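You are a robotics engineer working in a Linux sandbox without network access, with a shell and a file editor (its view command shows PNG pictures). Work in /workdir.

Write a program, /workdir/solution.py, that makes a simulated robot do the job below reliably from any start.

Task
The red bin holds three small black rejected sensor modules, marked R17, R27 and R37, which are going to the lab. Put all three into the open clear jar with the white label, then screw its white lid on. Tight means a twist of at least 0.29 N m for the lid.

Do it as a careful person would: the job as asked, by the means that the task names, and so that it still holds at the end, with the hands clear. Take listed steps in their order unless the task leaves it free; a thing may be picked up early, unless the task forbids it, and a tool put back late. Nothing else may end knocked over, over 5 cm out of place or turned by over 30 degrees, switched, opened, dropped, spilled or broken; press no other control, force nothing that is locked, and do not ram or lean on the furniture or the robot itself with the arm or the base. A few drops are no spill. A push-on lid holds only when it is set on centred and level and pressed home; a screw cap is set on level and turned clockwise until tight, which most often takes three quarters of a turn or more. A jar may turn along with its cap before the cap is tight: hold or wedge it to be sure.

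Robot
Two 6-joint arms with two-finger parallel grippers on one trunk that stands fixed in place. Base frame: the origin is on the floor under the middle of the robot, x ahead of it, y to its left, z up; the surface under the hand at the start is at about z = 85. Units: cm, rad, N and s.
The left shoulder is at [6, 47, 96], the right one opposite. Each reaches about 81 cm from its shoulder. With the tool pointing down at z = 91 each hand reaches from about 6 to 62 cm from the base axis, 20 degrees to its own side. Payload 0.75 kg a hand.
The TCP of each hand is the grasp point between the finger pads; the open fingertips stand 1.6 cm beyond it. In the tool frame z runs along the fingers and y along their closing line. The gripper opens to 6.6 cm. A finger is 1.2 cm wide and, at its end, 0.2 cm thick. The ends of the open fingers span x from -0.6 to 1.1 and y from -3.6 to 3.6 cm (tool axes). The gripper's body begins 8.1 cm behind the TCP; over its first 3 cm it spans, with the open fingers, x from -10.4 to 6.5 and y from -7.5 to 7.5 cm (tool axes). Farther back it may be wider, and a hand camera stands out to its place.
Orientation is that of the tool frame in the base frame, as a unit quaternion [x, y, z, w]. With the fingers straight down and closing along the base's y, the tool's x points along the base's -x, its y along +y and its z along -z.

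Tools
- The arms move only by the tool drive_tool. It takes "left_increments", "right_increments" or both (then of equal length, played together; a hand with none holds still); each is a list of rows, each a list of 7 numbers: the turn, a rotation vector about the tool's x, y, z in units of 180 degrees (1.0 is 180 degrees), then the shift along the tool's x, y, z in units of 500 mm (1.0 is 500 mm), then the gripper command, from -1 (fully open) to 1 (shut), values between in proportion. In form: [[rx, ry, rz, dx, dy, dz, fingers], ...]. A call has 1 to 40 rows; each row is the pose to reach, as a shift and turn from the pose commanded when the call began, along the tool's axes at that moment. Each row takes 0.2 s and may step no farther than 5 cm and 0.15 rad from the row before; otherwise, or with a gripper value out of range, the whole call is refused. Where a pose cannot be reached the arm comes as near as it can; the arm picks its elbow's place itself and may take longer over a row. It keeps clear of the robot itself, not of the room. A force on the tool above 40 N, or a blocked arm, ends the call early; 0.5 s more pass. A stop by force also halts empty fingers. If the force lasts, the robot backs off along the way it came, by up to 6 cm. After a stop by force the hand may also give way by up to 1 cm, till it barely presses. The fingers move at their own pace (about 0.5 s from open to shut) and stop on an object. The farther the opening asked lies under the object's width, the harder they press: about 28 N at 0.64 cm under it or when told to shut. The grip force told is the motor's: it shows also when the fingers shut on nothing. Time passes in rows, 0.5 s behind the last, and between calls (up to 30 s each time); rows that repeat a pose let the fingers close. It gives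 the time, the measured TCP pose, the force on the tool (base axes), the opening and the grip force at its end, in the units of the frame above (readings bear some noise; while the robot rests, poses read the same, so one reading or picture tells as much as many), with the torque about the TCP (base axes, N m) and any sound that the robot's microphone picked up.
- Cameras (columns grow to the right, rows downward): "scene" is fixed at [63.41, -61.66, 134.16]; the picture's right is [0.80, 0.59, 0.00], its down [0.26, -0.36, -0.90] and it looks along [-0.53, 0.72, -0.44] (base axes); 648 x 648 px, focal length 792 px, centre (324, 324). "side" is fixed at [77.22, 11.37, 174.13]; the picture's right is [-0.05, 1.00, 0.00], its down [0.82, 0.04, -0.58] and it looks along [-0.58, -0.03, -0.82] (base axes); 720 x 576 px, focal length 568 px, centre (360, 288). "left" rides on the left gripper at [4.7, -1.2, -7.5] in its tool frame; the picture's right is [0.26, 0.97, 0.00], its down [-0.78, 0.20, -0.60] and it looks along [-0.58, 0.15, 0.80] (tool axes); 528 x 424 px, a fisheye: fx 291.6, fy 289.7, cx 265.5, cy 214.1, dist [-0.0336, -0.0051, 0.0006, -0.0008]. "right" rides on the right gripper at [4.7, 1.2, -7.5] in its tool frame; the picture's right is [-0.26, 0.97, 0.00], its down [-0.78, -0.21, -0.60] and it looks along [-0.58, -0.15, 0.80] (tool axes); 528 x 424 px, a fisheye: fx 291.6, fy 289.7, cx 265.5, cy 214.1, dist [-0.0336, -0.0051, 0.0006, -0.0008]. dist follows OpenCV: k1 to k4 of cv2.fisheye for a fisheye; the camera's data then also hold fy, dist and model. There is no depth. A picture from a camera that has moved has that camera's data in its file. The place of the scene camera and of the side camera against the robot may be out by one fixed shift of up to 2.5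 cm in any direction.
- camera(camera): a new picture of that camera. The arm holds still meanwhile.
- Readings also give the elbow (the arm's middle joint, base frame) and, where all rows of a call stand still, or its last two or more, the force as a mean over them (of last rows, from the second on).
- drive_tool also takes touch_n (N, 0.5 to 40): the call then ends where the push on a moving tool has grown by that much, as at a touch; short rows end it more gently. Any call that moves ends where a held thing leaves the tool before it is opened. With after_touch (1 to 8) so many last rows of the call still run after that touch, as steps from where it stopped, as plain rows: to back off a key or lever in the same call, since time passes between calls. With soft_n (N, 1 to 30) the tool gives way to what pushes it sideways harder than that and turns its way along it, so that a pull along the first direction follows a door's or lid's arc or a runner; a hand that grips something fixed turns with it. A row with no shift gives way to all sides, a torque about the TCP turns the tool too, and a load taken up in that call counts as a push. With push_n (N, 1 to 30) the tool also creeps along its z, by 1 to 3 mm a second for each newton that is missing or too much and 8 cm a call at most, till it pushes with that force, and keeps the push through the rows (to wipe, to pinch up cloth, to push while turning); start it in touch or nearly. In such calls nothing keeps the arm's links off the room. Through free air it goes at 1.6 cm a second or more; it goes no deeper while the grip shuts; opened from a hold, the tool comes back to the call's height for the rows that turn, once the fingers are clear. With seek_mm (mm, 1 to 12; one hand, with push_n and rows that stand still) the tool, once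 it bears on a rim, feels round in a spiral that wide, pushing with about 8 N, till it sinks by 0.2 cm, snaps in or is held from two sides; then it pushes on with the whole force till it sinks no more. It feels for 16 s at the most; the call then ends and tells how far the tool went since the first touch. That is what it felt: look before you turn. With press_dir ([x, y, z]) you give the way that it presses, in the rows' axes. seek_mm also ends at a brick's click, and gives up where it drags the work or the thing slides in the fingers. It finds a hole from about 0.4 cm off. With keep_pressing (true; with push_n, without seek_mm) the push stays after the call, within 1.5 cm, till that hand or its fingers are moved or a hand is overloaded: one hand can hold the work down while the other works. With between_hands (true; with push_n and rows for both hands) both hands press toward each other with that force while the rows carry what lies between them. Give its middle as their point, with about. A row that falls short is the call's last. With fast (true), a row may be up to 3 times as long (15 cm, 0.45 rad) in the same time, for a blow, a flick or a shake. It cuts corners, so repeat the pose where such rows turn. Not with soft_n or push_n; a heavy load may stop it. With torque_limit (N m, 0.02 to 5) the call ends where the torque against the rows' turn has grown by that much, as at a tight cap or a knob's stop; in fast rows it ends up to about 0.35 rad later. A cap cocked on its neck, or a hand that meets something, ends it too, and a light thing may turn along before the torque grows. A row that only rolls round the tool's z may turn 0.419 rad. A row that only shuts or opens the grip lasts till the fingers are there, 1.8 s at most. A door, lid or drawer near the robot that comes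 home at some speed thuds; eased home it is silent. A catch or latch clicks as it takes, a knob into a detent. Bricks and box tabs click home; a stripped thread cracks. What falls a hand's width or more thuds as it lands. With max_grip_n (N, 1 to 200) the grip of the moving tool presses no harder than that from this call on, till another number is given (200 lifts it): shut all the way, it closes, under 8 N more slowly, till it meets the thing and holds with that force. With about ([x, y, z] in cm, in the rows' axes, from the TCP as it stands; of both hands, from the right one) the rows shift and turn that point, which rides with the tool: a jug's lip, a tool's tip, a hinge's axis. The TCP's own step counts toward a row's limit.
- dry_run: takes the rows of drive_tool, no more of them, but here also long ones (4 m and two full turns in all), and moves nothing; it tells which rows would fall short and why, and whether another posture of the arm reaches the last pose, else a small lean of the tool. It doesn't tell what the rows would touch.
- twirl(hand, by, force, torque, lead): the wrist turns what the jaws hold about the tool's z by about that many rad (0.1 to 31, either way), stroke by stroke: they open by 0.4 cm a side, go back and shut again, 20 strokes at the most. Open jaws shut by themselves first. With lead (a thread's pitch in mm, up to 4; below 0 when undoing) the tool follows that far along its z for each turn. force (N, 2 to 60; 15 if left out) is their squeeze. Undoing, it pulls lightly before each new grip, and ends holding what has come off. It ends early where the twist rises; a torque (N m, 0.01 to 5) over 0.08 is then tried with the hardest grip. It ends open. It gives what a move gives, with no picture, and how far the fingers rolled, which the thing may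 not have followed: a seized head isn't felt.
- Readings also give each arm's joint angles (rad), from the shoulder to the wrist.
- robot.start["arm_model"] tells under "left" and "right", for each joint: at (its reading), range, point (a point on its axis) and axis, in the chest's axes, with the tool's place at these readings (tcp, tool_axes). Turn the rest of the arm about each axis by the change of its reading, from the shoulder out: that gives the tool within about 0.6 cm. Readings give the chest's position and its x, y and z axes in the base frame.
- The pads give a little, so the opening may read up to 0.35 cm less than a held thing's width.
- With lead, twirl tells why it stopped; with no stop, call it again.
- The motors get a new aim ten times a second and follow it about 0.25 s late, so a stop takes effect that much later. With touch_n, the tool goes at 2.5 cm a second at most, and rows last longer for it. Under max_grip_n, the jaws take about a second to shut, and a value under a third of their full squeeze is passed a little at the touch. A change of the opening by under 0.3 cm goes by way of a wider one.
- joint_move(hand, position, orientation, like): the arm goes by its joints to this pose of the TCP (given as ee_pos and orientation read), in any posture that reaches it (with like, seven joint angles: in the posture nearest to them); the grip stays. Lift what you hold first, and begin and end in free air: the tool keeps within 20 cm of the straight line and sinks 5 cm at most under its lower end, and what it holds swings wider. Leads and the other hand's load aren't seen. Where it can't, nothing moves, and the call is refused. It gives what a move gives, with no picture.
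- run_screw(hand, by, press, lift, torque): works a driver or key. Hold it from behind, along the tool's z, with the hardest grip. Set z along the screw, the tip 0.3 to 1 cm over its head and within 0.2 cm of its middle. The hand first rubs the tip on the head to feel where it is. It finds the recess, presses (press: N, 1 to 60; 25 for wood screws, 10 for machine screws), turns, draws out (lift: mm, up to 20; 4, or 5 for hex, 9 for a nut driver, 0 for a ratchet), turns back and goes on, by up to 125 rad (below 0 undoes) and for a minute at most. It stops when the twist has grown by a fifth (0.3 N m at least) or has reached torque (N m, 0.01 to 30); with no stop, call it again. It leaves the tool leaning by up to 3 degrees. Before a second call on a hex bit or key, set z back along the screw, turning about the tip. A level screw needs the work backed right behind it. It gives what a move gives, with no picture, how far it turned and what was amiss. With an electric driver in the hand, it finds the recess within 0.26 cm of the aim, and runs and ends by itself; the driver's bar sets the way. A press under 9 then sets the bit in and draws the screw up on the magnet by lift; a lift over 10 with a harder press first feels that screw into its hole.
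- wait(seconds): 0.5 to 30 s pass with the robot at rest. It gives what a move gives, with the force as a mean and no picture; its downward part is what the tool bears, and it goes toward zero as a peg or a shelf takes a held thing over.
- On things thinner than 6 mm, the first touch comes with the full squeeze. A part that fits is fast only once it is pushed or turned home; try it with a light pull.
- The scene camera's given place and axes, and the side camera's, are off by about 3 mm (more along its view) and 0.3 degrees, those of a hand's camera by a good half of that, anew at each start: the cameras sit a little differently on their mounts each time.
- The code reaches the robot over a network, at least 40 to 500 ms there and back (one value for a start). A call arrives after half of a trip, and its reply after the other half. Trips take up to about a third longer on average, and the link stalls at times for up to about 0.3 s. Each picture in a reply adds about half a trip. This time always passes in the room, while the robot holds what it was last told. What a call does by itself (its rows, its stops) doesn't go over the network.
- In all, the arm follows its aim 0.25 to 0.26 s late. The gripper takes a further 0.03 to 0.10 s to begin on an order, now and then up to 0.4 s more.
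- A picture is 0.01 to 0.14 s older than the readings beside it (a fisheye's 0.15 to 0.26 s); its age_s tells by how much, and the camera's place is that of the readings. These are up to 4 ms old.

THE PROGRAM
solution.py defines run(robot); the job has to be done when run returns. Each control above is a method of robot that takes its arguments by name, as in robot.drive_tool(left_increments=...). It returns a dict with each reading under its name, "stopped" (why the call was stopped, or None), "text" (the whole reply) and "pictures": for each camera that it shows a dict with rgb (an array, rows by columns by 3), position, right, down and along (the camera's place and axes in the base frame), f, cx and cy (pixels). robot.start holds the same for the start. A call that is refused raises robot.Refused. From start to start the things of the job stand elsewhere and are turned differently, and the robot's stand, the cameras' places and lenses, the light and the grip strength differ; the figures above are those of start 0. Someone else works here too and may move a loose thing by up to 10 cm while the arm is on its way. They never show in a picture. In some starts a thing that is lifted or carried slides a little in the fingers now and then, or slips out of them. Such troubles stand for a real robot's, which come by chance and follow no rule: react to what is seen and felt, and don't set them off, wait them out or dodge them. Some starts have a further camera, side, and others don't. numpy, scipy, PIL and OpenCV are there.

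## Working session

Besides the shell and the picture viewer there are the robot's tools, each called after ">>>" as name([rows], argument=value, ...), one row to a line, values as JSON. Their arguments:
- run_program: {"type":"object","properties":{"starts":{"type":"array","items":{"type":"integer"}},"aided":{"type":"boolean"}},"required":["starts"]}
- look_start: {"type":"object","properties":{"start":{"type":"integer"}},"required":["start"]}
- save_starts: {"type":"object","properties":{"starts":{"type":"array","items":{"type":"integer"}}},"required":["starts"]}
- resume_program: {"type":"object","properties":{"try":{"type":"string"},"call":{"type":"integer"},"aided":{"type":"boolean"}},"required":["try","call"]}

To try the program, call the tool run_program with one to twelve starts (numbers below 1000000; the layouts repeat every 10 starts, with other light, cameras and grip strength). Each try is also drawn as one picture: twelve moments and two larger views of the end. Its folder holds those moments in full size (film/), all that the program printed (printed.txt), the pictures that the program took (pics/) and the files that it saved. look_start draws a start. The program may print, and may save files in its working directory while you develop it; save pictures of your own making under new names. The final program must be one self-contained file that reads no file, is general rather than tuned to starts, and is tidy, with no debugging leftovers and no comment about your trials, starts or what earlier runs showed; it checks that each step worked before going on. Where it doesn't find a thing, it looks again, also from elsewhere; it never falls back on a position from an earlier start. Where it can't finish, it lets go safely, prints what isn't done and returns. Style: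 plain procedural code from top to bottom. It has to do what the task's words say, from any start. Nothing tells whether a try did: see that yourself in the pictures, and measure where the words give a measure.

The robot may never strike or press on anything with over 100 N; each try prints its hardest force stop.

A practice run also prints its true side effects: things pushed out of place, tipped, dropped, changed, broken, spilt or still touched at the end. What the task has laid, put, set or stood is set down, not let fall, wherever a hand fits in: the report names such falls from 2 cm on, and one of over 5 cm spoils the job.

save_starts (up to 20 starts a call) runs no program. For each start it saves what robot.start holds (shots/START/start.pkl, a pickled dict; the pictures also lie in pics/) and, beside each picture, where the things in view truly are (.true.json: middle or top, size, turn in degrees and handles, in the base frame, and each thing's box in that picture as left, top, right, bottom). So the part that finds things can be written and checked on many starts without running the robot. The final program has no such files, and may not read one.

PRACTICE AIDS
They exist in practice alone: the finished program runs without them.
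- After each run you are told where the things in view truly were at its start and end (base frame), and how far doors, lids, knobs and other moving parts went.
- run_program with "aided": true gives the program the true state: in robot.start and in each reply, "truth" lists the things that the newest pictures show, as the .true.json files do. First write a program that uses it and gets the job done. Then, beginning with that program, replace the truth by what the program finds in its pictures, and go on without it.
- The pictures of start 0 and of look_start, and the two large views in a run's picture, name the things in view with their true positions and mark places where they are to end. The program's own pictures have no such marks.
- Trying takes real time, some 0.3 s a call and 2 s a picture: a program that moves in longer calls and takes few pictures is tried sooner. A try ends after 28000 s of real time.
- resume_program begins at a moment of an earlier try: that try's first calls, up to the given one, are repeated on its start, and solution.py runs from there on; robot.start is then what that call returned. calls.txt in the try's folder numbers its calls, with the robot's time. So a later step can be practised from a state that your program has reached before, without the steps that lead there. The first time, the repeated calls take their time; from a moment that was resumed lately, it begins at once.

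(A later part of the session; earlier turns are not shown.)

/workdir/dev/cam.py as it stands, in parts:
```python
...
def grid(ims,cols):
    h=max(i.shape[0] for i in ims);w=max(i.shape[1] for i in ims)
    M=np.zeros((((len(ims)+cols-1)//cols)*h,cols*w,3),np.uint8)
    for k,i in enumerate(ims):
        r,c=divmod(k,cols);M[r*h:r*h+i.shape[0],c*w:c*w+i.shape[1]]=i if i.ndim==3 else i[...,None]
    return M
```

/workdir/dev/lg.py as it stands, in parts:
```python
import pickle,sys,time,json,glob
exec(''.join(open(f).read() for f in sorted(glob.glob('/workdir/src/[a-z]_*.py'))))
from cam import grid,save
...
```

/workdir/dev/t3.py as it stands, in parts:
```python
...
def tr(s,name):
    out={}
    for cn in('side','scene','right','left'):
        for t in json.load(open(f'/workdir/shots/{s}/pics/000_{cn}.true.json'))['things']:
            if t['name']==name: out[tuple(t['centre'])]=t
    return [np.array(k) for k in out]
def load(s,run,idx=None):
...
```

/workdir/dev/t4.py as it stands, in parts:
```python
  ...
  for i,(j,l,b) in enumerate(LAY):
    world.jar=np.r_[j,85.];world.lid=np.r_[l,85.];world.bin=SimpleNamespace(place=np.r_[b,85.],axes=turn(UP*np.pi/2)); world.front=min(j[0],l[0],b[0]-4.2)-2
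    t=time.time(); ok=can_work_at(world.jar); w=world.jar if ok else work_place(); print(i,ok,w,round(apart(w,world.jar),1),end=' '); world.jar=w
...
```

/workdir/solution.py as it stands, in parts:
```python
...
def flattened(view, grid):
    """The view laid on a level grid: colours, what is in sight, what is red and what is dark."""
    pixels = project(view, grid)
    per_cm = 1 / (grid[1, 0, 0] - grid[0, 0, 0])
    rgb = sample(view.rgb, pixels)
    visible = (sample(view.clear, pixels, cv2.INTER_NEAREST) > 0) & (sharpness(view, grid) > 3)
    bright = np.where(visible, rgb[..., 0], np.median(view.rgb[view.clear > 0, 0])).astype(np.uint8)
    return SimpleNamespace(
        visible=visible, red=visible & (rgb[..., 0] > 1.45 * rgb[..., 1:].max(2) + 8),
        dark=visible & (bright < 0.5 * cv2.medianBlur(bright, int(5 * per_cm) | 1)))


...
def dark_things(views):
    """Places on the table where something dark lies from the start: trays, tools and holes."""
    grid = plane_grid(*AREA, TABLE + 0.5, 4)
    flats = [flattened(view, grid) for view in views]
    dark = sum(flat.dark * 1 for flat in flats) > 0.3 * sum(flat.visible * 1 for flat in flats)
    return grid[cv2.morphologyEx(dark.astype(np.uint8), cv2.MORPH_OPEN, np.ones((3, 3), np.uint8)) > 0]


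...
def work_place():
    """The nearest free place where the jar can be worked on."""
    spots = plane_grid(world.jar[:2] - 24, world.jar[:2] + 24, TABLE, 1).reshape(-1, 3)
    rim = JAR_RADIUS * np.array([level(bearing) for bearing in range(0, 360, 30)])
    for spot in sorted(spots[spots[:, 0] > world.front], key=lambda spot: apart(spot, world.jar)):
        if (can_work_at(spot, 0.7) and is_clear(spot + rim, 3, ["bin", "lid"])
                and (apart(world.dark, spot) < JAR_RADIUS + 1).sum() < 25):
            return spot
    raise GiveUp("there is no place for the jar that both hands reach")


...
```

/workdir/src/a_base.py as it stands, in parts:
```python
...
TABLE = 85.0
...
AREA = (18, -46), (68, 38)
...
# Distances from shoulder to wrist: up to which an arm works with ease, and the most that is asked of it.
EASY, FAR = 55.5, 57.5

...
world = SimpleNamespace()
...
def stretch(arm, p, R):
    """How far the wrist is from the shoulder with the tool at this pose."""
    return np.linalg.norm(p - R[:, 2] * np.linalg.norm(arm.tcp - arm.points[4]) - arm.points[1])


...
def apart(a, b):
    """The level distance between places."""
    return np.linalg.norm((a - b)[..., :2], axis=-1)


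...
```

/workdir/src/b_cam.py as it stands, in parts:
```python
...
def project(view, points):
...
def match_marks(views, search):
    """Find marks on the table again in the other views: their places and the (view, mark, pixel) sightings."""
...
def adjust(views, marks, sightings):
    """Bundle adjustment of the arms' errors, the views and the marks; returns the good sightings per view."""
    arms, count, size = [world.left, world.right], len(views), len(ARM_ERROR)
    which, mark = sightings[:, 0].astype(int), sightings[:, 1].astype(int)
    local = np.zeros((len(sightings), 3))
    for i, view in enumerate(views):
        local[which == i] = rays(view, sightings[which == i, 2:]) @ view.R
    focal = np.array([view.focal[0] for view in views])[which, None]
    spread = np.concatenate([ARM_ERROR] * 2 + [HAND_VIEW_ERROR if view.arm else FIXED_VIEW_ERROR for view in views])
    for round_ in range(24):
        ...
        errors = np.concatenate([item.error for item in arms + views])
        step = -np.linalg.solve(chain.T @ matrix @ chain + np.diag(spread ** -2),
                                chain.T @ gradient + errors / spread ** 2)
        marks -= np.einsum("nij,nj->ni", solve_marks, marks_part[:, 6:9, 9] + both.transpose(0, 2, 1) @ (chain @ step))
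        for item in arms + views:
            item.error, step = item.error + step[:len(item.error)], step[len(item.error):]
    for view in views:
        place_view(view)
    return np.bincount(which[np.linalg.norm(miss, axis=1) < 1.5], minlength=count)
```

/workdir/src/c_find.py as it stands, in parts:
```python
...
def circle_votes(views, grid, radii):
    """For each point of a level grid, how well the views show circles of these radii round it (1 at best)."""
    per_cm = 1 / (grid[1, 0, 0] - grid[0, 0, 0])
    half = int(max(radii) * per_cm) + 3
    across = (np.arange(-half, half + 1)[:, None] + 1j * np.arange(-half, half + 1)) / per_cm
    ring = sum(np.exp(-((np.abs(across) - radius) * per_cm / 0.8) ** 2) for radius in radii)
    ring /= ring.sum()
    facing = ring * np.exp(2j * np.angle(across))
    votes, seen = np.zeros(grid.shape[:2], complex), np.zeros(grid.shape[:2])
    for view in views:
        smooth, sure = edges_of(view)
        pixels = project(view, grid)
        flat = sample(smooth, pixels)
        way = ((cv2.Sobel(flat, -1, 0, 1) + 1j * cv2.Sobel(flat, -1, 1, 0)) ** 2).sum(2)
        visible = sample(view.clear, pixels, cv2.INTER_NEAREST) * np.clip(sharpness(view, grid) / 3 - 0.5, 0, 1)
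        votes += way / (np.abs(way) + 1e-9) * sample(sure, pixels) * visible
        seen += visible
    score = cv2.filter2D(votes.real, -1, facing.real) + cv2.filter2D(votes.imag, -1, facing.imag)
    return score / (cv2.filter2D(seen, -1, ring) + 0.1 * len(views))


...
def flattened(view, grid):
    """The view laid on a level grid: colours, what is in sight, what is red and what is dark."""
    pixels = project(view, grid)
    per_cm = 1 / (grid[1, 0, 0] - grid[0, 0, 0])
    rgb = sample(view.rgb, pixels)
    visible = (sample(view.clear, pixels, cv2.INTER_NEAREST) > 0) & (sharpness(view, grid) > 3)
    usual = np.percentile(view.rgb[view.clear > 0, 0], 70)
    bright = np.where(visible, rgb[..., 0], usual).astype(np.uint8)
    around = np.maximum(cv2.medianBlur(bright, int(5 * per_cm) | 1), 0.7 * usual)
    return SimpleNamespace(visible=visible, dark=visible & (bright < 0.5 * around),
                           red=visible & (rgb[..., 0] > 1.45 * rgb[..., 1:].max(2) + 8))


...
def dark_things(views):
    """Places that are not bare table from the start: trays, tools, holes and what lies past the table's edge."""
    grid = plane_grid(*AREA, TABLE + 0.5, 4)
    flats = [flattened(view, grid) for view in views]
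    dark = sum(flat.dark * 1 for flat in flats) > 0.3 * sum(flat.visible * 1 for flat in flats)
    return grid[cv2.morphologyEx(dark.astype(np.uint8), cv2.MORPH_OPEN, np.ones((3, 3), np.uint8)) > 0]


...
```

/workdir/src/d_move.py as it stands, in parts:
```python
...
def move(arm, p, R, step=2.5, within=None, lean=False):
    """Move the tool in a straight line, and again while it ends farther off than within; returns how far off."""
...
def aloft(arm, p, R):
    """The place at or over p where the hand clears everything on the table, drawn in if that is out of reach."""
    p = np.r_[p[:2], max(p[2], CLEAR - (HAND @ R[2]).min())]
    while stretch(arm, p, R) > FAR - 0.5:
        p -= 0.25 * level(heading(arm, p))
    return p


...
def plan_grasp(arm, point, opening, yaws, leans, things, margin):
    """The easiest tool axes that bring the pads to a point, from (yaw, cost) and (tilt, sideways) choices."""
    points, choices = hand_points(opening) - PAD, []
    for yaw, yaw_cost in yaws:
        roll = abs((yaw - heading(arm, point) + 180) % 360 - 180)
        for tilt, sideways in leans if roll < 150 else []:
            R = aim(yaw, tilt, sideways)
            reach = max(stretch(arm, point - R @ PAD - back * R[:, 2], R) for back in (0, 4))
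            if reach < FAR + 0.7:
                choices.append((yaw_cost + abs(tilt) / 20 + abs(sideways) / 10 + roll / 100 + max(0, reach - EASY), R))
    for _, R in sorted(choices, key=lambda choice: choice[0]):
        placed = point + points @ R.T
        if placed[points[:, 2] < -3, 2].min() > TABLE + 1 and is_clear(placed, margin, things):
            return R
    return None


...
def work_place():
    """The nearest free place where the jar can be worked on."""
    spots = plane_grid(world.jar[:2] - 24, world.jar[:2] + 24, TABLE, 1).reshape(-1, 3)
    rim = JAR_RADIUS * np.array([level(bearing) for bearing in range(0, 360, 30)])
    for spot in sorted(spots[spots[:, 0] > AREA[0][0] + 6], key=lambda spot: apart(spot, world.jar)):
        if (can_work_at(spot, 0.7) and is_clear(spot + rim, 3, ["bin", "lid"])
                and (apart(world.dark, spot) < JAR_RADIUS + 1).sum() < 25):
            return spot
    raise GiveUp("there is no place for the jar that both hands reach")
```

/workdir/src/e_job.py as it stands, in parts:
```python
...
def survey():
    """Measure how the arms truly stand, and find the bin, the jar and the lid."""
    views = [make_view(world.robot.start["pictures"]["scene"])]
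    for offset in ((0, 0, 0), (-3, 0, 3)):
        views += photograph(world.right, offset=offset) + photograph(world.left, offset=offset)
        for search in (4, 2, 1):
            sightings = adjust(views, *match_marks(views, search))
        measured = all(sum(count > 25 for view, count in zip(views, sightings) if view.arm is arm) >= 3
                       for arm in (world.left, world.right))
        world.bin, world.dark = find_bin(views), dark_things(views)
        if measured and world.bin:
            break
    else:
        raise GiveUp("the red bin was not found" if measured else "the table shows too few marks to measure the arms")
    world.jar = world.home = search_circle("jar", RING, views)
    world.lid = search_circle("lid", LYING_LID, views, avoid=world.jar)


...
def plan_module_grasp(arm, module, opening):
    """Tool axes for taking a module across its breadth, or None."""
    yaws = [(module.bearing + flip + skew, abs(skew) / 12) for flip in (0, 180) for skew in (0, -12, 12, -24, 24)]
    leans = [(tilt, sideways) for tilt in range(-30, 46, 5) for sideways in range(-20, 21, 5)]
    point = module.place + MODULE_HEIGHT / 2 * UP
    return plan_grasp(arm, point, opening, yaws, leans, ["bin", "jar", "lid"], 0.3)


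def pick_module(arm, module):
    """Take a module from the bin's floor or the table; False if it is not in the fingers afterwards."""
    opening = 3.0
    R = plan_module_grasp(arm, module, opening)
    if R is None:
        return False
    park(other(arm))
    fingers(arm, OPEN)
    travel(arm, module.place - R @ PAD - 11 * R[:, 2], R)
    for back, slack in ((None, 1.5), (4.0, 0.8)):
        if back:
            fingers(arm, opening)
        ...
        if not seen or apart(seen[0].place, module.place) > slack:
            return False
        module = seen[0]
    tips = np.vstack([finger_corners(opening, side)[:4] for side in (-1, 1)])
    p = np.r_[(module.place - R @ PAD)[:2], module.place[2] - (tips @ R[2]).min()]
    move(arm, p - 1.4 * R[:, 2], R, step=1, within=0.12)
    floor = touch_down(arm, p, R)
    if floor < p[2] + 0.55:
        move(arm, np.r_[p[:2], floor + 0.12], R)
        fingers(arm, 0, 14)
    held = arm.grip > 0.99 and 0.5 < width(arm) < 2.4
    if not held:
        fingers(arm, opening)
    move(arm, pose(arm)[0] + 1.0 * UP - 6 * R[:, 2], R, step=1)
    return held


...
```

View /workdir/dev/m1.png

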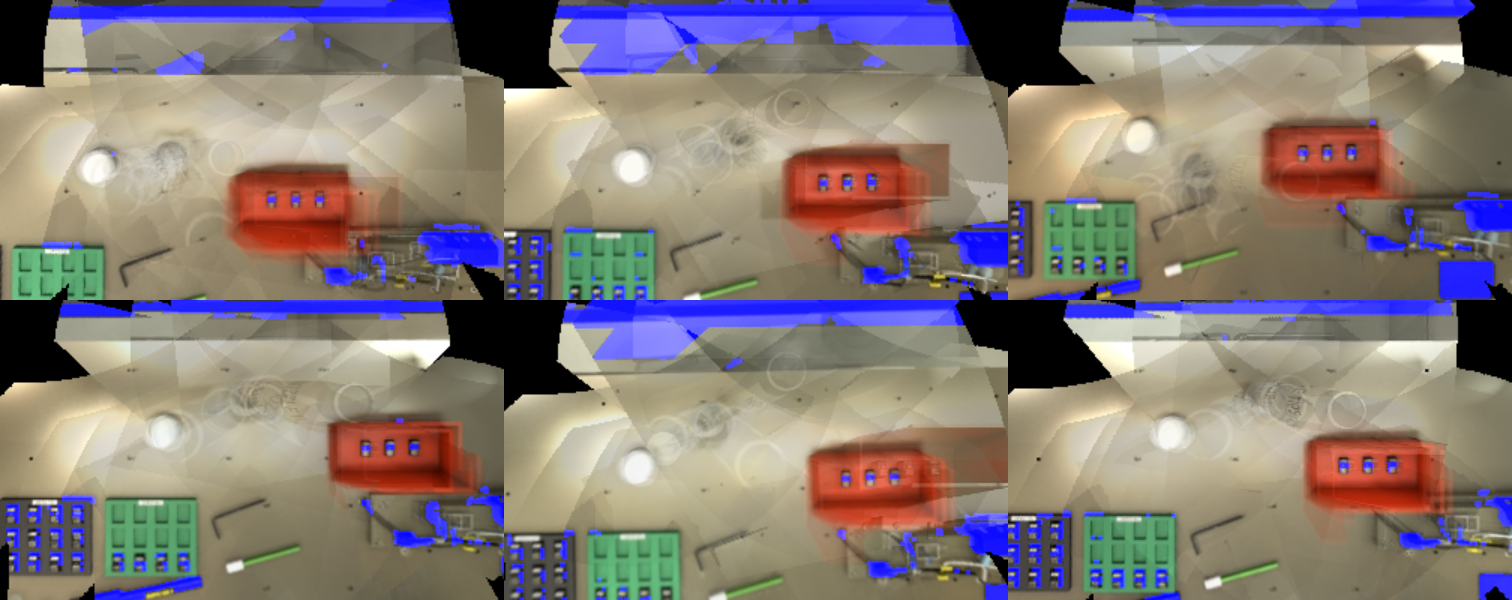

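```bash
cd /workdir && cat > dev/ed.py <<'E'
def sub(f,a,b):
    f='/workdir/src/'+{'a':'a_base','b':'b_cam','c':'c_find','d':'d_move','e':'e_job'}.get(f,f)+'.py'
    s=open(f).read(); assert s.count(a)==1,(f,a,s.count(a)); open(f,'w').write(s.replace(a,b))
def setfn(f,name,text):
    import re
    f='/workdir/src/'+{'a':'a_base','b':'b_cam','c':'c_find','d':'d_move','e':'e_job'}.get(f,f)+'.py'
    s=open(f).read(); m=re.search(r'^def '+name+r'\(.*?(?=^\n\n\S|\Z)',s,re.S|re.M); assert m,name
    e=m.end()
    if not text.strip(): e=min(len(s),e+2)
    open(f,'w').write(s[:m.start()]+(text.strip('\n')+'\n' if text.strip() else '')+s[e:])
E
cd dev && python - <<'E'
from ed import *
sub('c','''    usual = np.percentile(view.rgb[view.clear > 0, 0], 70)
    bright = np.where(visible, rgb[..., 0], usual).astype(np.uint8)
    around = np.maximum(cv2.medianBlur(bright, int(5 * per_cm) | 1), 0.7 * usual)
''','''    bright = np.where(visible, rgb[..., 0], np.median(view.rgb[view.clear > 0, 0])).astype(np.uint8)
    around = cv2.medianBlur(bright, int(5 * per_cm) | 1)
''')
sub('c','"""Places that are not bare table from the start: trays, tools, holes and what lies past the table\'s edge."""','"""Places on the table where something dark lies from the start: trays, tools and holes."""')
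sub('b','''    return np.bincount(which[np.linalg.norm(miss, axis=1) < 1.5], minlength=count)''','''    good = np.linalg.norm(miss, axis=1) < 1.5
    on_table = (np.bincount(mark[good], minlength=len(marks)) >= 3) & (np.abs(marks[:, 2] - TABLE) < 0.2)
    return np.bincount(which[good], minlength=count), marks[on_table]''')
sub('b','''the views and the marks; returns the good sightings per view."""''','''the views and the marks.

    Returns how many good sightings each view has, and the marks that surely lie on the table.
    """''')
sub('e',"sightings = adjust(views, *match_marks(views, search))","sightings, marks = adjust(views, *match_marks(views, search))")
sub('e',"    world.jar = world.home = search_circle","    world.front = np.sort(marks[:, 0])[3]\n    world.jar = world.home = search_circle")
sub('d',"sorted(spots[spots[:, 0] > AREA[0][0] + 6], key","sorted(spots[spots[:, 0] > world.front], key")
sub('a',"EASY, FAR = 55.5, 57.5","EASY, FAR = 56.0, 59.0")
sub('d',"while stretch(arm, p, R) > FAR - 0.5:","while stretch(arm, p, R) > FAR - 1:")
sub('d','''            if reach < FAR + 0.7:
                choices.append((yaw_cost + abs(tilt) / 20 + abs(sideways) / 10 + roll / 100 + max(0, reach - EASY), R))''','''            cost = yaw_cost + abs(tilt) / 20 + abs(sideways) / 5 + roll / 100 + max(0, reach - EASY) / 3
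            if reach < FAR:
                choices.append((cost, R))''')
sub('e',"for tilt in range(-30, 46, 5) for sideways in range(-20, 21, 5)]","for tilt in range(-30, 46, 3) for sideways in range(-21, 22, 3)]")
sub('e','["bin", "jar", "lid"], 0.3)','["bin", "jar", "lid"], 0.2)')
sub('e',"    opening = 3.0\n","    opening = 2.6\n")
E
cat > t5.py <<'E'
from lg import *
exec(open('t3.py').read().split('for s in (1,3')[0])
for s in (1,3,5,6,8,9):
    VV=load(s,f'/workdir/runs/003_start{s}',(0,1,3,5,6,9,10,11,14,15))
    for search in (4,1.5): n,M=adjust(VV,*match_marks(VV,search))
    print(s,'edge',tr(s,'red reject bin')[0][0]-18.4,len(M),np.sort(M[:,0])[:12])
E
python t5.py; sed -i 's/world.front=min(j\[0\],l\[0\],b\[0\]-4.2)-2/world.front=b[0]-13.5/; s/m,3.0)/m,2.6)/' t4.py; python t4.py
```

```text
1 edge 32.2 110 [35.16 35.17 35.18 35.18 35.18 35.34 35.34 35.35 35.35 35.36 35.36 35.36]
3 edge 29.6 110 [35.13 35.14 35.15 35.15 35.15 35.16 35.16 35.16 35.16 35.16 35.16 35.16]
5 edge 24.6 136 [30.29 30.32 30.32 30.32 30.33 30.34 30.34 30.35 30.35 44.48 44.53 45.15]
6 edge 24.6 135 [29.46 29.47 29.47 29.48 29.49 29.49 29.49 29.49 44.48 44.48 44.48 44.48]
8 edge 29.6 76 [34.23 34.26 34.34 34.54 34.55 34.69 34.69 49.56 49.58 49.59 49.6  49.95]
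9 edge 27.200000000000003 139 [29.68 29.68 29.69 29.69 29.69 29.7  29.7  29.7  44.68 44.69 44.7  44.7 ]
0 False [ 32.5 -16.   85. ] 11.7 (-0,15,0) 57.0 (-0,6,0) 55.7 (-0,0,0) 54.1 drop (-67,45,0) 94.3 0.7
1 False [ 40.8 -12.2  85. ] 5.8 (-2,23,-21) 58.4 (-1,13,-6) 58.7 (0,12,3) 58.2 drop (-60,50,0) 94.4 0.7
2 False [ 34.8 -15.1  85. ] 3.6 (-0,6,0) 55.1 (-0,0,0) 53.7 (-0,0,0) 51.0 drop (-65,50,0) 94.4 0.6
3 False [39.2 -9.2 85. ] 2.2 (-0,12,0) 55.9 (-0,3,0) 55.6 (-0,0,0) 54.0 drop (-59,40,0) 94.2 0.6
4 False [ 41.5 -11.4  85. ] 6.7 (-0,9,0) 55.8 (-0,3,0) 54.8 (-0,0,0) 53.3 drop (-59,45,0) 94.3 0.6
5 False [ 34.7 -14.4  85. ] 11.0 (-0,12,0) 56.0 (-0,3,0) 55.1 (-0,0,0) 53.0 drop (-65,45,0) 94.3 0.7
6 True [34.6 -5.5 85. ] 0.0 (-0,0,0) 50.8 (-0,0,0) 48.3 (-0,0,0) 46.0 drop (-61,25,0) 94.0 0.6
7 True [32.9 -9.1 85. ] 0.0 (-0,0,0) 51.4 (-0,0,0) 48.8 (-0,0,0) 46.5 drop (-64,30,0) 94.0 0.6
8 True [ 37.7 -12.8  85. ] 0.0 (-0,6,0) 55.5 (-0,0,0) 54.6 (-0,0,0) 52.3 drop (-62,45,0) 94.3 0.6
9 False [33.4 -4.6 85. ] 1.4 (-0,3,0) 55.0 (-0,0,0) 53.2 (-0,0,0) 50.7 drop (-62,20,0) 93.9 0.6
```

```bash
cd /workdir/dev && python - <<'E'
from ed import *
sub('e',"np.sort(marks[:, 0])[3]","np.sort(marks[:, 0])[3] + 1")
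sub('e',"        move(arm, np.r_[p[:2], floor + 0.12], R)\n","        move(arm, np.r_[p[:2], floor + 0.12 - 0.9 * abs(R[2, 1])], R)\n")
E
./mk
```

```text
(no output)
```

>>> run_program(starts=[6])

```text
start 6: the program ran to its end; ended at 147 s after 43 calls; force stops 0; side effects: none; picture: runs/019_start6/film.png
truly, at the start (base frame, cm): rejected sensor module middle [42.9, 22.3, 85.7], turned -90.0 degrees; nozzle tip jar middle [34.6, -5.5, 89.4], turned 17.0 degrees; rejected sensor module middle [43.0, 18.3, 85.7], turned -90.0 degrees; rejected sensor module middle [43.1, 14.3, 85.7], turned -90.0 degrees; lid middle [40.0, -19.0, 85.7], turned -90.0 degrees; red reject bin middle [43.0, 17.7, 87.5], turned -90.0 degrees; hex key middle [55.0, -6.3, 85.2], turned -70.0 degrees; green module tray middle [57.8, -21.3, 85.4], turned -90.0 degrees; sensor module middle [53.8, -33.4, 85.7], turned -90.0 degrees; sensor module middle [61.8, -15.9, 85.7], turned -90.0 degrees; foam swab middle [61.3, -2.6, 85.4], turned -75.0 degrees; sensor module middle [61.8, -19.5, 85.7], turned -90.0 degrees
truly, at the end (base frame, cm): rejected sensor module middle [42.9, 22.3, 85.7], turned -90.0 degrees; nozzle tip jar middle [34.6, -5.5, 89.4], turned 17.0 degrees; rejected sensor module middle [43.0, 18.3, 85.7], turned -90.0 degrees; rejected sensor module middle [43.1, 14.3, 85.7], turned -90.0 degrees; red reject bin middle [43.0, 17.7, 87.5], turned -90.0 degrees; top drawer middle [44.4, 19.6, 70.6], slid to 0.0 (shut 0.0, open 38.0); hex key middle [55.0, -6.3, 85.2], turned -70.0 degrees; foam swab middle [61.3, -2.6, 85.4], turned -75.0 degrees; lid middle [40.0, -19.0, 85.7], turned -90.0 degrees; black shim plate middle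 [64.7, 41.9, 85.1], turned -90.0 degrees; sensor module middle [53.8, -33.4, 85.7], turned -90.0 degrees; sensor module middle [53.8, -37.0, 85.7], turned -90.0 degrees; sensor module middle [53.8, -40.6, 85.7], turned -90.0 degrees; sensor module middle [61.8, -15.9, 85.7], turned -90.0 degrees; sensor module middle [53.8, -44.2, 85.7], turned -90.0 degrees; sensor module middle [57.8, -33.4, 85.7], turned -90.0 degrees
truly, parts that move: top drawer slides from 0 (shut) to 380 (open) mm: 0 at the start, 0 to 0 on the way, 0 at the end
Traceback (most recent call last):
  File "solution.py", line 1242, in run
    try: _run(robot)
         ~~~~^^^^^^^
  File "solution.py", line 1194, in run
    fill_jar()
    ~~~~~~~~^^
  File "solution.py", line 1223, in g
    try: r=f(*a,**k)
           ~^^^^^^^^
  File "solution.py", line 1001, in fill_jar
    seen = modules_in_bin()
  File "solution.py", line 1223, in g
    try: r=f(*a,**k)
           ~^^^^^^^^
  File "solution.py", line 893, in modules_in_bin
    flat = flattened(view, world.bin.place + plane_grid(-BIN_INSIDE, BIN_INSIDE, 2.5, 4) @ world.bin.axes.T)
  File "solution.py", line 462, in flattened
    around = cv2.medianBlur(bright, int(5 * per_cm) | 1)
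cv2.error: OpenCV(4.12.0) /io/opencv/modules/imgproc/src/median_blur.dispatch.cpp:192: error: (-215:Assertion failed) (ksize % 2 == 1) && (_src0.dims() <= 2 ) in function 'medianBlur'
```

```bash
cd /workdir/dev && python - <<'E'
from ed import *
sub('c',"    pixels = project(view, grid)\n    per_cm = 1 / (grid[1, 0, 0] - grid[0, 0, 0])\n","    pixels, per_cm = project(view, grid), 1 / apart(grid[1, 0], grid[0, 0])\n")
E
./mk; cat ../runs/019_start6/trace.txt | cut -c1-170; head -5 ../runs/019_start6/calls.txt | cut -c1-200
```

```text
   0.0  survey
   0.0   view 0 
   0.0   photograph right
  12.9    travel left [ 21.  35. 108.] R(-35,0,0) = None -> [-0.24  0.01  0.21]
  13.7    fingers right 6.60 = 6.60 
  26.5    travel right [ 30 -34 106] R(20,0,0) = None -> [-0.02  0.01  0.32]
  27.6    view 1 right
  34.7    travel right [ 40 -25 104] R(75,0,0) = None -> [ 0.02 -0.04 -0.75]
  35.8    view 2 right
  42.6    travel right [ 30 -13 106] R(10,0,0) = None -> [-0.01  0.16  0.08]
  43.7    view 3 right
  48.7    travel right [ 40 -13 104] R(45,15,0) = None -> [ 0.02 -0.2   0.06]
  49.8    view 4 right
  58.2    travel right [ 33 -19 102] R(45,40,0) = None -> [-0.04 -0.01  0.48]
  59.3    view 5 right
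  59.3   photograph = [5]
  59.3   photograph left
  65.9    travel right [ 21. -35. 108.] R(35,0,0) = None -> [-0.13 -0.09  0.08]
  66.8    fingers left 6.60 = 6.59 
  73.2    travel left [ 32  22 106] R(-20,0,0) = None -> [ 0.15 -0.2  -0.59]
  74.3    view 6 left
  80.3    travel left [ 42  14 103] R(5,8,0) = None -> [-0.04  0.13 -0.13]
  81.4    view 7 left
  86.9    travel left [ 34   6 104] R(-75,10,0) = None -> [ 0.02 -0.12 -0.06]
  88.0    view 8 left
  94.3    travel left [ 34  -3 103] R(-58,40,0) = None -> [ 0.01  0.12 -0.25]
  95.4    view 9 left
 110.8    travel left [ 29   6 103] R(-58,62,0) = None -> [0.09 0.03 0.19]
 111.9    view 10 left
 111.9   photograph = [5]
 111.9   adjust .. .. = [[ 17  88  94  93 115 111  56  44  81 113  48] ..] 
 111.9   adjust .. .. = [[ 29 198 127 178 202 196  80  55 150 194  61] ..] 
 111.9   adjust .. .. = [[ 23 200 132 186 211 194  83  58 145 176  55] ..] 
 111.9   find_bin = <[42.69 18.32 85.  ]> 
 111.9   search_circle jar <7.25> [11]
 111.9    fit_circle [34.   -5.12 92.25] <7.25> 0.30 = [[33.98 -5.13 92.24] 0.52] 
 111.9    find_circle <7.25> None = [33.98 -5.13 85.  ] 
 111.9   search_circle = [33.98 -5.13 85.  ]
 111.9   search_circle lid <1.50> [11]
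 111.9    fit_circle [ 39.38 -18.62  86.5 ] <1.50> 0.30 = [[ 39.35 -18.61  86.45] 0.59] 
 111.9    find_circle <1.50> [33.98 -5.13 85.  ] = [ 39.35 -18.61  85.  ] 
 111.9   search_circle = [ 39.35 -18.61  85.  ]
 111.9  fill_jar
 111.9   bring_jar_near
 111.9   modules_in_bin
 124.7    fingers left 6.60 = 6.59 
 124.7    look_down left [42.69 18.32 85.  ] 24
 145.6     travel left [ 43.73  17.5  101.5 ] R(-38,0,0) = None -> [-0.03 -0.17 -0.02]
 146.6     view 11 left
 146.6    look_down = <>
 146.6    ! modules_in_bin error OpenCV(4.12.0) /io/opencv/modules/imgproc/src/median_blur.dispatch.cpp:192: error: (-215:Assertion failed) (ksize % 2 == 1) && (_src0.dim

 146.6   ! fill_jar error OpenCV(4.12.0) /io/opencv/modules/imgproc/src/median_blur.dispatch.cpp:192: error: (-215:Assertion failed) (ksize % 2 == 1) && (_src0.dims() <= 

1 6.5 s drive_tool
2 12.9 s drive_tool
3 13.7 s drive_tool
4 20.2 s drive_tool
5 26.5 s drive_tool
```

>>> run_program(starts=[6])

```text
start 6: the program ran to its end; ended at 561 s after 266 calls; force stops 0; side effects: none; picture: runs/020_start6/film.png
truly, at the start (base frame, cm): rejected sensor module middle [42.9, 22.3, 85.7], turned -90.0 degrees; nozzle tip jar middle [34.6, -5.5, 89.4], turned 17.0 degrees; rejected sensor module middle [43.0, 18.3, 85.7], turned -90.0 degrees; rejected sensor module middle [43.1, 14.3, 85.7], turned -90.0 degrees; lid middle [40.0, -19.0, 85.7], turned -90.0 degrees; red reject bin middle [43.0, 17.7, 87.5], turned -90.0 degrees; hex key middle [55.0, -6.3, 85.2], turned -70.0 degrees; green module tray middle [57.8, -21.3, 85.4], turned -90.0 degrees; sensor module middle [53.8, -33.4, 85.7], turned -90.0 degrees; sensor module middle [61.8, -15.9, 85.7], turned -90.0 degrees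; foam swab middle [61.3, -2.6, 85.4], turned -75.0 degrees; sensor module middle [61.8, -19.5, 85.7], turned -90.0 degrees
truly, at the end (base frame, cm): rejected sensor module middle [33.4, -6.2, 86.1], turned 32.0 degrees; nozzle tip jar middle [34.6, -5.4, 89.4], turned 16.0 degrees; rejected sensor module middle [35.2, -6.4, 86.7], turned -112.0 degrees; rejected sensor module middle [34.5, -4.9, 86.1], turned -148.0 degrees; red reject bin middle [43.0, 17.7, 87.5], turned -90.0 degrees; lid middle [34.6, -5.4, 93.4], turned 0.0 degrees; sensor module middle [53.8, -37.0, 85.7], turned -90.0 degrees; sensor module middle [53.8, -33.4, 85.7], turned -90.0 degrees; sensor module middle [53.8, -40.6, 85.7], turned -90.0 degrees; sensor module middle [53.8, -44.2, 85.7], turned -90.0 degrees; sensor module middle [57.8, -37.0, 85.7], turned -90.0 degrees; sensor module middle [57.8, -33.4, 85.7], turned -90.0 degrees; sensor module middle [57.8, -40.6, 85.7], turned -90.0 degrees; black module tray middle [57.8, -38.8, 85.4], turned -90.0 degrees
truly, parts that move: top drawer slides from 0 (shut) to 380 (open) mm: 0 at the start, 0 to 0 on the way, 0 at the end; red main switch turns from 0 (shut) to 90 (open) degrees: 90 at the start, 90 to 90 on the way, 90 at the end
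Done: 3 modules are in the jar and its lid is on at 0.50 N m.
```

View /workdir/runs/020_start6/film.png

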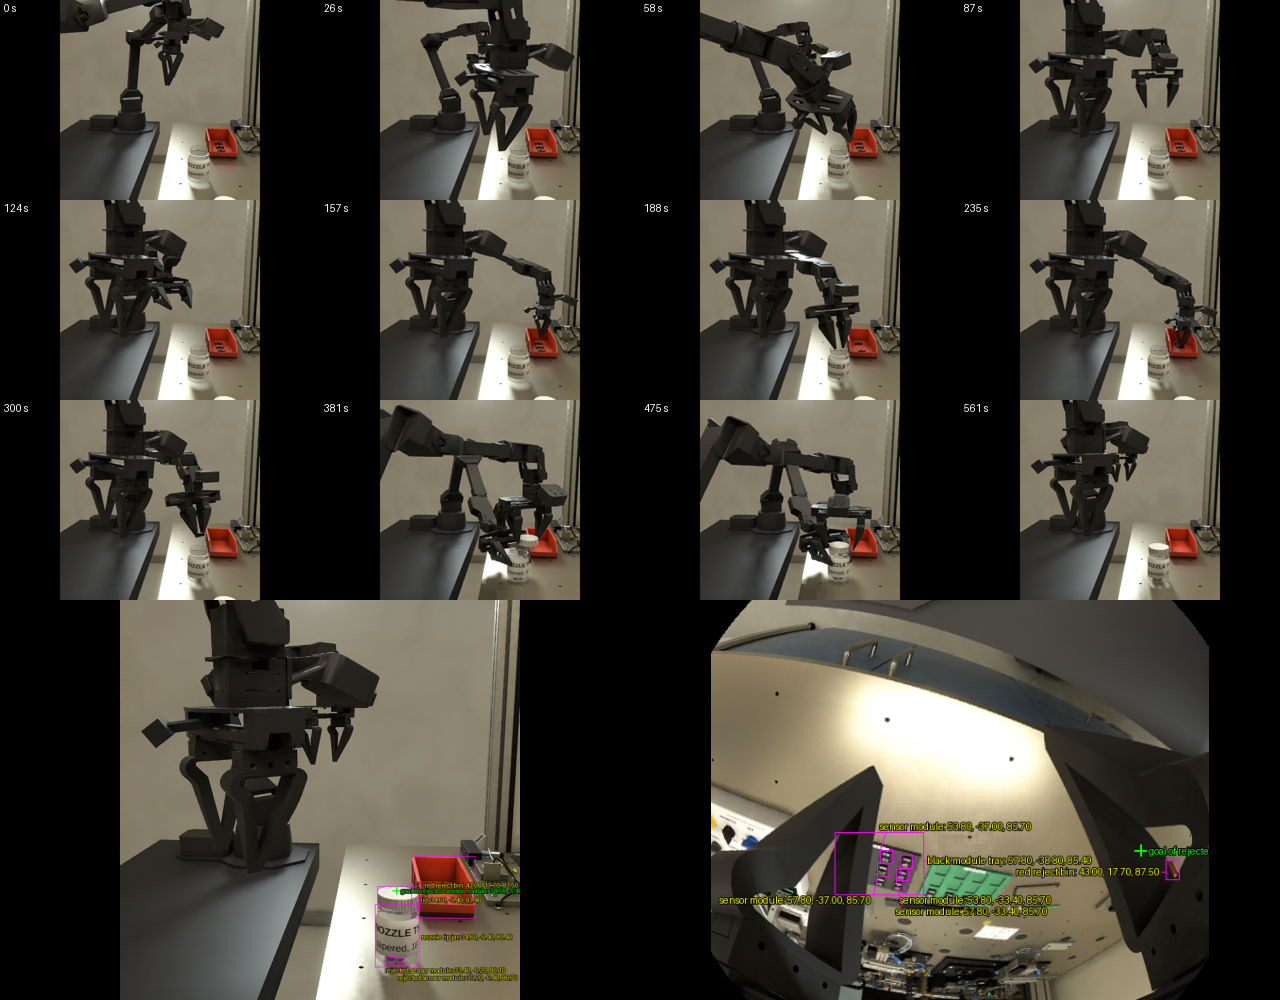

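```bash
cd /workdir; sed -n '/fill_jar/,$p' runs/020_start6/trace.txt | cut -c1-150 | awk 'NR<45'; echo ...;  sed -n '/close_jar/,$p' runs/020_start6/trace.txt | cut -c1-150
```

```text
 112.3  fill_jar
 112.3   bring_jar_near
 112.3   modules_in_bin
 124.2    fingers left 6.60 = 6.59 
 124.2    look_down left [42.59 18.3  85.  ] 24
 145.3     travel left [ 43.63  17.48 101.5 ] R(-38,0,0) = None -> [ 0.04 -0.08  0.08]
 146.4     view 11 left
 146.4    look_down = <>
 146.4    find_modules <> [42.59 18.3  85.  ] 12 = [<[42.37 18.66 85.3 ] 0.00> <[42.52 14.59 85.3 ] 0.00> <[42.3  22.73 85.3 ] 0.00>] 
 146.4   modules_in_bin = [<[42.37 18.66 85.3 ] 0.00> <[42.52 14.59 85.3 ] 0.00> <[42.3  22.73 85.3 ] 0.00>]
 146.4   pick_module left <[42.37 18.66 85.3 ] 0.00>
 146.4    plan_grasp left [42.37 18.66 85.75] 2.60 0.20 = R(-0,0,0) 
 147.7    fingers left 6.60 = 6.59 
 151.6    travel left [42.67 18.66 97.45] R(-0,0,0) = None -> [0.13 0.05 0.26]
 152.7    view 12 left
 152.7    find_modules <> [42.37 18.66 85.3 ] 6 = [<[42.41 18.66 85.3 ] 0.00> <[42.3 22.7 85.3] 0.00> <[42.52 14.55 85.3 ] 0.00>] 
 154.1    fingers left 2.60 = 2.60 
 158.1    move left [42.71 18.66 90.45] R(-0,0,0) = 0.13 -> [-0.08  0.04 -0.1 ]
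 159.2    view 13 left
 159.2    find_modules <> [42.41 18.66 85.3 ] 6 = [<[42.44 18.73 85.3 ] 0.00>] 
 161.5    move left [42.74 18.73 88.3 ] R(-0,0,0) = 0.09 -> [-0.02  0.08 -0.03]
 163.7    move left [42.74 18.73 86.35] R(-0,0,0) = 0.39 -> [ 0.07 -0.05  0.38]
 163.7    touch_down left [42.74 18.73 86.9 ] R(-0,0,0) = 86.73 -> [ 0.07 -0.05 -0.17]
 165.3    move left [42.74 18.73 86.85] R(-0,0,0) = 0.08 -> [ 0.01  0.02 -0.08]
 167.1    fingers left 0 14 = 1.43 
 169.9    move left [42.76 18.69 93.77] R(-0,0,0) = 0.18 -> [-0.04  0.14 -0.1 ]
 169.9   pick_module = True
 169.9   put_in_jar left
 171.7    move left [42.72 18.82 98.12] R(-0,0,0) = 0.07 -> [ 0.01 -0.01  0.07]
 178.3    travel left [33.85 -4.92 95.17] R(-62,25,0) = None -> [-0.19 -0.11  3.27]
 179.4    view 14 left
 179.4    fit_circle [33.95 -5.1  92.25] <7.25> 1.30 = [[34.06 -5.13 92.2 ] 0.58] 
 179.4    refind_circle <> <7.25> [33.95 -5.1  85.  ] = [34.04 -5.1  85.  ] 
 181.5    move left [33.94 -4.91 96.97] R(-62,25,0) = 0.12 -> [0.06 0.1  0.05]
 182.6    view 15 left
 182.6    fit_circle [34.04 -5.1  92.25] <7.25> 1.30 = [[34.08 -5.11 92.18] 0.46] 
 182.6    refind_circle <> <7.25> [34.04 -5.1  85.  ] = [34.04 -5.07 85.  ] 
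 185.3    move left [33.94 -4.88 95.17] R(-62,25,0) = 0.21 -> [ 0.04 -0.   -0.21]
 186.6    fingers left 2.13 = 2.12 
 190.5    move left [33.94 -4.91 98.67] R(-62,25,0) = 0.30 -> [ 0.05 -0.01 -0.3 ]
 190.5   put_in_jar = True
 190.5   bring_jar_near
 190.5   modules_in_bin
 191.7    fingers left 6.60 = 6.60 
...
 313.9  close_jar
 313.9   bring_jar_near
 313.9   hold_jar
 315.1    fingers left 6.60 = 6.57 
 326.7    travel left [30.08  2.23 90.4 ] R(-62,76,0) = None -> [-0.03  0.06 11.07]
 326.7    watch_jar
 334.8     travel right [ 28.98 -12.48 102.  ] R(56,5,0) = None -> [-0.01  0.16 -0.62]
 335.9     view 29 right
 335.9     fit_circle [33.97 -4.99 92.25] <7.25> 1.30 = [[33.95 -4.87 91.84] 0.67] 
 335.9     refind_circle <> <7.25> [33.97 -4.99 85.  ] = [33.74 -5.13 85.  ] 
 335.9    watch_jar = True
 339.4    move left [29.88  2.11 90.4 ] R(-62,76,0) = 0.15 -> [-0.07 -0.13 -0.03]
 340.5    view 30 right
 340.5    fit_circle [33.74 -5.13 92.25] <7.25> 1.30 = [[33.95 -4.87 91.84] 0.68] 
 340.5    refind_circle <> <7.25> [33.74 -5.13 85.  ] = [33.72 -5.14 85.  ] 
 342.9    move left [31.39 -0.72 90.4 ] R(-62,76,0) = 0.15 -> [0.12 0.09 0.01]
 344.0    view 31 left
 344.0    fit_circle [33.72 -5.14 92.25] <7.25> 1.30 = [[34.23 -5.42 92.15] 0.56] 
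 344.0    refind_circle <> <7.25> [33.72 -5.14 85.  ] = [34.16 -5.32 85.  ] 
 347.7    move left [34.07 -5.14 90.4 ] R(-62,76,0) = 0.25 -> [ 0.   -0.   -0.25]
 349.3    fingers left 0 = 5.28 
 349.3   hold_jar = True
 349.3   pick_lid
 349.3    plan_grasp right [ 39.32 -18.59  85.7 ] 6.60 0.50 = R(-60,0,0) 
 350.1    fingers right 6.60 = 6.60 
 356.7    travel right [ 39.32 -18.59  85.  ] R(-60,0,0) = None -> [ 0.1  -0.01 12.94]
 357.8    view 32 right
 357.8    fit_circle [ 39.32 -18.59  86.5 ] <1.50> 1.30 = [[ 39.36 -18.7   86.26] 0.45] 
 357.8    refind_circle <> <1.50> [ 39.32 -18.59  85.  ] = [ 39.34 -18.64  85.  ] 
 360.8    move right [ 39.44 -18.81  88.9 ] R(-60,0,0) = 0.27 -> [-0.11  0.17  0.18]
 361.8    view 33 right
 361.8    fit_circle [ 39.34 -18.64  86.5 ] <1.50> 1.30 = [[ 39.43 -18.82  86.34] 0.53] 
 361.8    refind_circle <> <1.50> [ 39.34 -18.64  85.  ] = [ 39.41 -18.74  85.  ] 
 364.4    move right [ 39.51 -18.91  88.4 ] R(-60,0,0) = 0.10 -> [ 0.04 -0.09 -0.01]
 366.8    move right [ 39.51 -18.91  86.05] R(-60,0,0) = 0.65 -> [0.05 0.19 0.63]
 366.8    touch_down right [ 39.51 -18.91  86.6 ] R(-60,0,0) = 86.68 -> [0.05 0.19 0.08]
 370.0    move right [ 39.51 -18.91  86.88] R(-60,0,0) = 0.11 -> [0.11 0.01 0.  ]
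 371.5    fingers right 0 = 5.05 
 373.6    move right [ 39.61 -18.9   88.08] R(-60,0,0) = 0.04 -> [ 0.02  0.02 -0.03]
 373.6   pick_lid = [0.2 0.  1.8]
 373.6   seat_lid [0.2 0.  1.8]
 376.0    move right [ 39.63 -18.88  98.11] R(-60,0,-0) = 0.16 -> [-0.1  -0.08  0.09]
 380.6    travel right [35.92 -8.58 97.6 ] R(-62,0,0) = None -> [0.01 0.14 0.32]
 382.2    move right [35.92 -8.58 97.6 ] R(-62,0,0) = 0.11 -> [ 0.06 -0.09  0.04]
 383.3    view 34 right
 383.3    fit_circle [35.88 -8.49 97.34] <1.50> 0.80 R(-62,0,0) = [[35.94 -8.48 97.18] 0.46] 
 384.8    view 35 right
 384.8    fit_circle [34.16 -5.32 92.25] <7.25> 1.30 = [[33.85 -5.19 92.12] 0.51] 
 384.8    refind_circle <> <7.25> [34.16 -5.32 85.  ] = [33.86 -5.18 85.  ] 
 387.2    move right [33.29 -5.79 96.5 ] R(-62,0,0) = 0.16 -> [-0.11 -0.09  0.06]
 389.2    move right [33.29 -5.79 95.05] R(-62,0,0) = 0.65 -> [0.33 0.18 0.53]
 389.2    touch_down right [33.29 -5.79 95.6 ] R(-62,0,0) = 95.58 -> [ 0.33  0.18 -0.02]
 391.0    move right [33.29 -5.79 96.5 ] R(-62,0,0) = 0.18 -> [ 0.05  0.09 -0.15]
 398.1    move right [33.05 -5.92 96.33] R(-62,12,12) = 0.05 -> [-0.03 -0.01  0.04]
 407.4    move right [34.03 -5.3  94.42] R(-62,0,0) = 0.28 -> [0.   0.   0.28]
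 407.4   seat_lid = True
 407.4   screw_lid
 409.0    nudge = [ 0.    0.    0.   -0.    0.    0.11] T 0.13 0.03 w 5.06
 410.6    nudge = [0.   0.   0.   0.   0.   0.13] T 0.04 -0.05 w 5.06
 412.2    nudge = [ 0.    0.   -0.    0.    0.    0.12] T 0.07 -0.01 w 5.06
 413.8    nudge = [ 0.    0.    0.    0.   -0.    0.12] T 0.05 -0.11 w 5.06
 415.4    nudge = [ 0.   -0.    0.    0.    0.    0.12] T 0.05 -0.08 w 5.06
 416.4    fingers right 6.60 = 6.55 
 423.9    move right [34.04 -5.27 94.75] R(-27,0,0) = 0.10 -> [-0.04 -0.01 -0.09]
 425.0    view 36 right
 425.0    fit_circle [33.86 -5.18 94.2 ] <9.20> 1.30 = [[33.99 -5.1  94.29] 0.50] 
 425.0    refind_circle <> <9.20> [33.86 -5.18 85.  ] = [34.03 -5.13 85.  ] 
 427.0    move right [34.21 -5.23 94.75] R(-27,0,0) = 0.14 -> [0.03 0.07 0.12]
 428.1    view 37 right
 428.1    fit_circle [34.03 -5.13 94.2 ] <9.20> 1.30 = [[33.93 -5.13 94.36] 0.51] 
 428.1    refind_circle <> <9.20> [34.03 -5.13 85.  ] = [34.   -5.19 85.  ] 
 430.1    fingers right 0 = 5.12 
 431.7    nudge = [0.   0.   0.   0.   0.   0.11] T 0.09 -0.08 w 5.12
 433.3    nudge = [ 0.    0.    0.   -0.    0.    0.12] T 0.09 -0.08 w 5.12
 434.9    nudge = [ 0.    0.   -0.    0.    0.    0.12] T 0.09 -0.12 w 5.12
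 436.5    nudge = [0.   0.   0.   0.   0.   0.12] T 0.09 -0.1 w 5.12
 438.1    nudge = [ 0.    0.    0.    0.   -0.    0.12] T 0.12 -0.04 w 5.12
 439.7    nudge = [0.   0.   0.   0.   0.   0.12] T 0.14 -0.1 w 5.12
 441.3    nudge = [0.   0.   0.   0.   0.   0.13] T 0.14 -0.11 w 5.12
 443.0    nudge = [0.   0.   0.   0.   0.   0.12] T 0.11 -0.1 w 5.12
 444.6    nudge = [ 0.    0.   -0.    0.    0.    0.12] T 0.09 -0.16 w 5.12
 446.2    nudge = [0.   0.   0.   0.   0.   0.12] T 0.12 -0.07 w 5.12
 447.2    fingers right 6.60 = 6.59 
 451.4    move right [34.18 -5.28 94.75] R(-27,0,0) = 0.15 -> [-0.07 -0.01 -0.14]
 452.5    view 38 right
 452.5    fit_circle [34.   -5.19 94.2 ] <9.20> 1.30 = [[34.03 -5.04 94.37] 0.51] 
 452.5    refind_circle <> <9.20> [34.   -5.19 85.  ] = [34.11 -5.11 85.  ] 
 454.8    move right [34.29 -5.2  94.75] R(-27,0,0) = 0.08 -> [-0.01 -0.08  0.02]
 455.9    view 39 right
 455.9    fit_circle [34.11 -5.11 94.2 ] <9.20> 1.30 = [[33.93 -5.08 94.46] 0.51] 
 455.9    refind_circle <> <9.20> [34.11 -5.11 85.  ] = [34.05 -5.19 85.  ] 
 457.9    fingers right 0 = 5.12 
 459.6    nudge = [ 0.    0.    0.   -0.    0.    0.12] T 0.07 -0.1 w 5.12
 461.2    nudge = [ 0.    0.   -0.    0.    0.    0.12] T 0.14 -0.08 w 5.12
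 462.8    nudge = [0.   0.   0.   0.   0.   0.12] T 0.09 -0.09 w 5.12
 464.6    nudge = [-0.    0.   -0.    0.    0.    0.12] T 0.13 -0.04 w 5.12
 466.2    nudge = [0.   0.   0.   0.   0.   0.12] T 0.14 -0.09 w 5.12
 467.8    nudge = [ 0.    0.   -0.    0.    0.    0.12] T 0.11 -0.11 w 5.12
 469.4    nudge = [0.   0.   0.   0.   0.   0.12] T 0.12 -0.12 w 5.12
 471.1    nudge = [0.   0.   0.   0.   0.   0.12] T 0.11 -0.1 w 5.12
 472.6    nudge = [0.   0.   0.   0.   0.   0.13] T 0.12 -0.09 w 5.12
 474.2    nudge = [0.   0.   0.   0.   0.   0.12] T 0.14 -0.13 w 5.12
 475.3    fingers right 6.60 = 6.59 
 479.5    move right [34.23 -5.28 94.75] R(-27,0,0) = 0.13 -> [ 0.02  0.05 -0.12]
 480.6    view 40 right
 480.6    fit_circle [34.05 -5.19 94.2 ] <9.20> 1.30 = [[34.04 -5.1  94.41] 0.51] 
 480.6    refind_circle <> <9.20> [34.05 -5.19 85.  ] = [34.13 -5.19 85.  ] 
 485.9    move right [34.31 -5.28 94.75] R(-27,0,0) = 0.18 -> [-0.   -0.13 -0.12]
 487.0    view 41 right
 487.0    fit_circle [34.13 -5.19 94.2 ] <9.20> 1.30 = [[34.02 -5.09 94.33] 0.51] 
 487.0    refind_circle <> <9.20> [34.13 -5.19 85.  ] = [34.08 -5.14 85.  ] 
 489.0    fingers right 0 = 5.09 
 490.6    nudge = [0.   0.   0.   0.   0.   0.11] T 0.13 -0.05 w 5.09
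 492.2    nudge = [0.   0.   0.   0.   0.   0.13] T 0.07 -0.02 w 5.09
 493.8    nudge = [ 0.    0.    0.   -0.    0.    0.12] T 0.09 -0.04 w 5.09
 495.4    nudge = [0.   0.   0.   0.   0.   0.13] T 0.09 -0.06 w 5.09
 497.0    nudge = [0.   0.   0.   0.   0.   0.12] T 0.08 -0.06 w 5.09
 498.6    nudge = [0.   0.   0.   0.   0.   0.12] T 0.09 -0.05 w 5.09
 500.3    nudge = [0.   0.   0.   0.   0.   0.13] T 0.08 -0.06 w 5.09
 501.9    nudge = [0.   0.   0.   0.   0.   0.12] T 0.11 -0.14 w 5.09
 503.5    nudge = [0.   0.   0.   0.   0.   0.12] T 0.1 -0.11 w 5.09
 505.1    nudge = [0.   0.   0.   0.   0.   0.12] T 0.13 -0.13 w 5.09
 505.9    fingers right 6.60 = 6.60 
 510.1    move right [34.26 -5.23 94.75] R(-27,0,0) = 0.04 -> [-0.02 -0.01  0.03]
 511.2    view 42 right
 511.2    fit_circle [34.08 -5.14 94.2 ] <9.20> 1.30 = [[34.03 -5.09 94.31] 0.50] 
 511.2    refind_circle <> <9.20> [34.08 -5.14 85.  ] = [34.07 -5.13 85.  ] 
 513.3    move right [34.25 -5.22 94.75] R(-27,0,0) = 0.06 -> [ 0.04 -0.03  0.03]
 514.4    view 43 right
 514.4    fit_circle [34.07 -5.13 94.2 ] <9.20> 1.30 = [[34.06 -5.12 94.23] 0.50] 
 514.4    refind_circle <> <9.20> [34.07 -5.13 85.  ] = [34.07 -5.13 85.  ] 
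 516.3    fingers right 0 = 5.02 
 518.0    nudge = [ 0.   0.   0.  -0.   0.   0.1] T 0.23 -0.09 w 5.02
 519.6    nudge = [ 0.    0.    0.   -0.    0.    0.11] T 0.4 -0.28 w 5.02
 521.2    nudge = [0.   0.   0.   0.   0.   0.12] T 0.53 -0.38 w 5.02
 522.8    nudge = [0.   0.   0.   0.   0.   0.11] T 0.59 -0.45 w 5.02
 522.8   screw_lid = 0.50
 523.8   fingers right 6.60 = 6.63 
 526.3   move right [34.29 -5.27 98.12] R(-55,0,-0) = 0.20 -> [-0.01 -0.01 -0.2 ]
 526.3   release_jar
 527.3    fingers left 6.60 = 6.62 
 530.5    move left [30.87  0.96 90.82] R(-62,76,-0) = 0.12 -> [-0.1  -0.   -0.06]
 533.0    move left [ 30.77   0.95 101.13] R(-62,76,0) = 0.22 -> [0.05 0.03 0.21]
 545.5    travel left [ 21.  35. 108.] R(-35,0,0) = None -> [-0.16  0.13  0.21]
 545.5  put_jar_back
 560.8  travel right [ 21. -35. 108.] R(35,0,0) = None -> [-0.26 -0.15  0.4 ]
```

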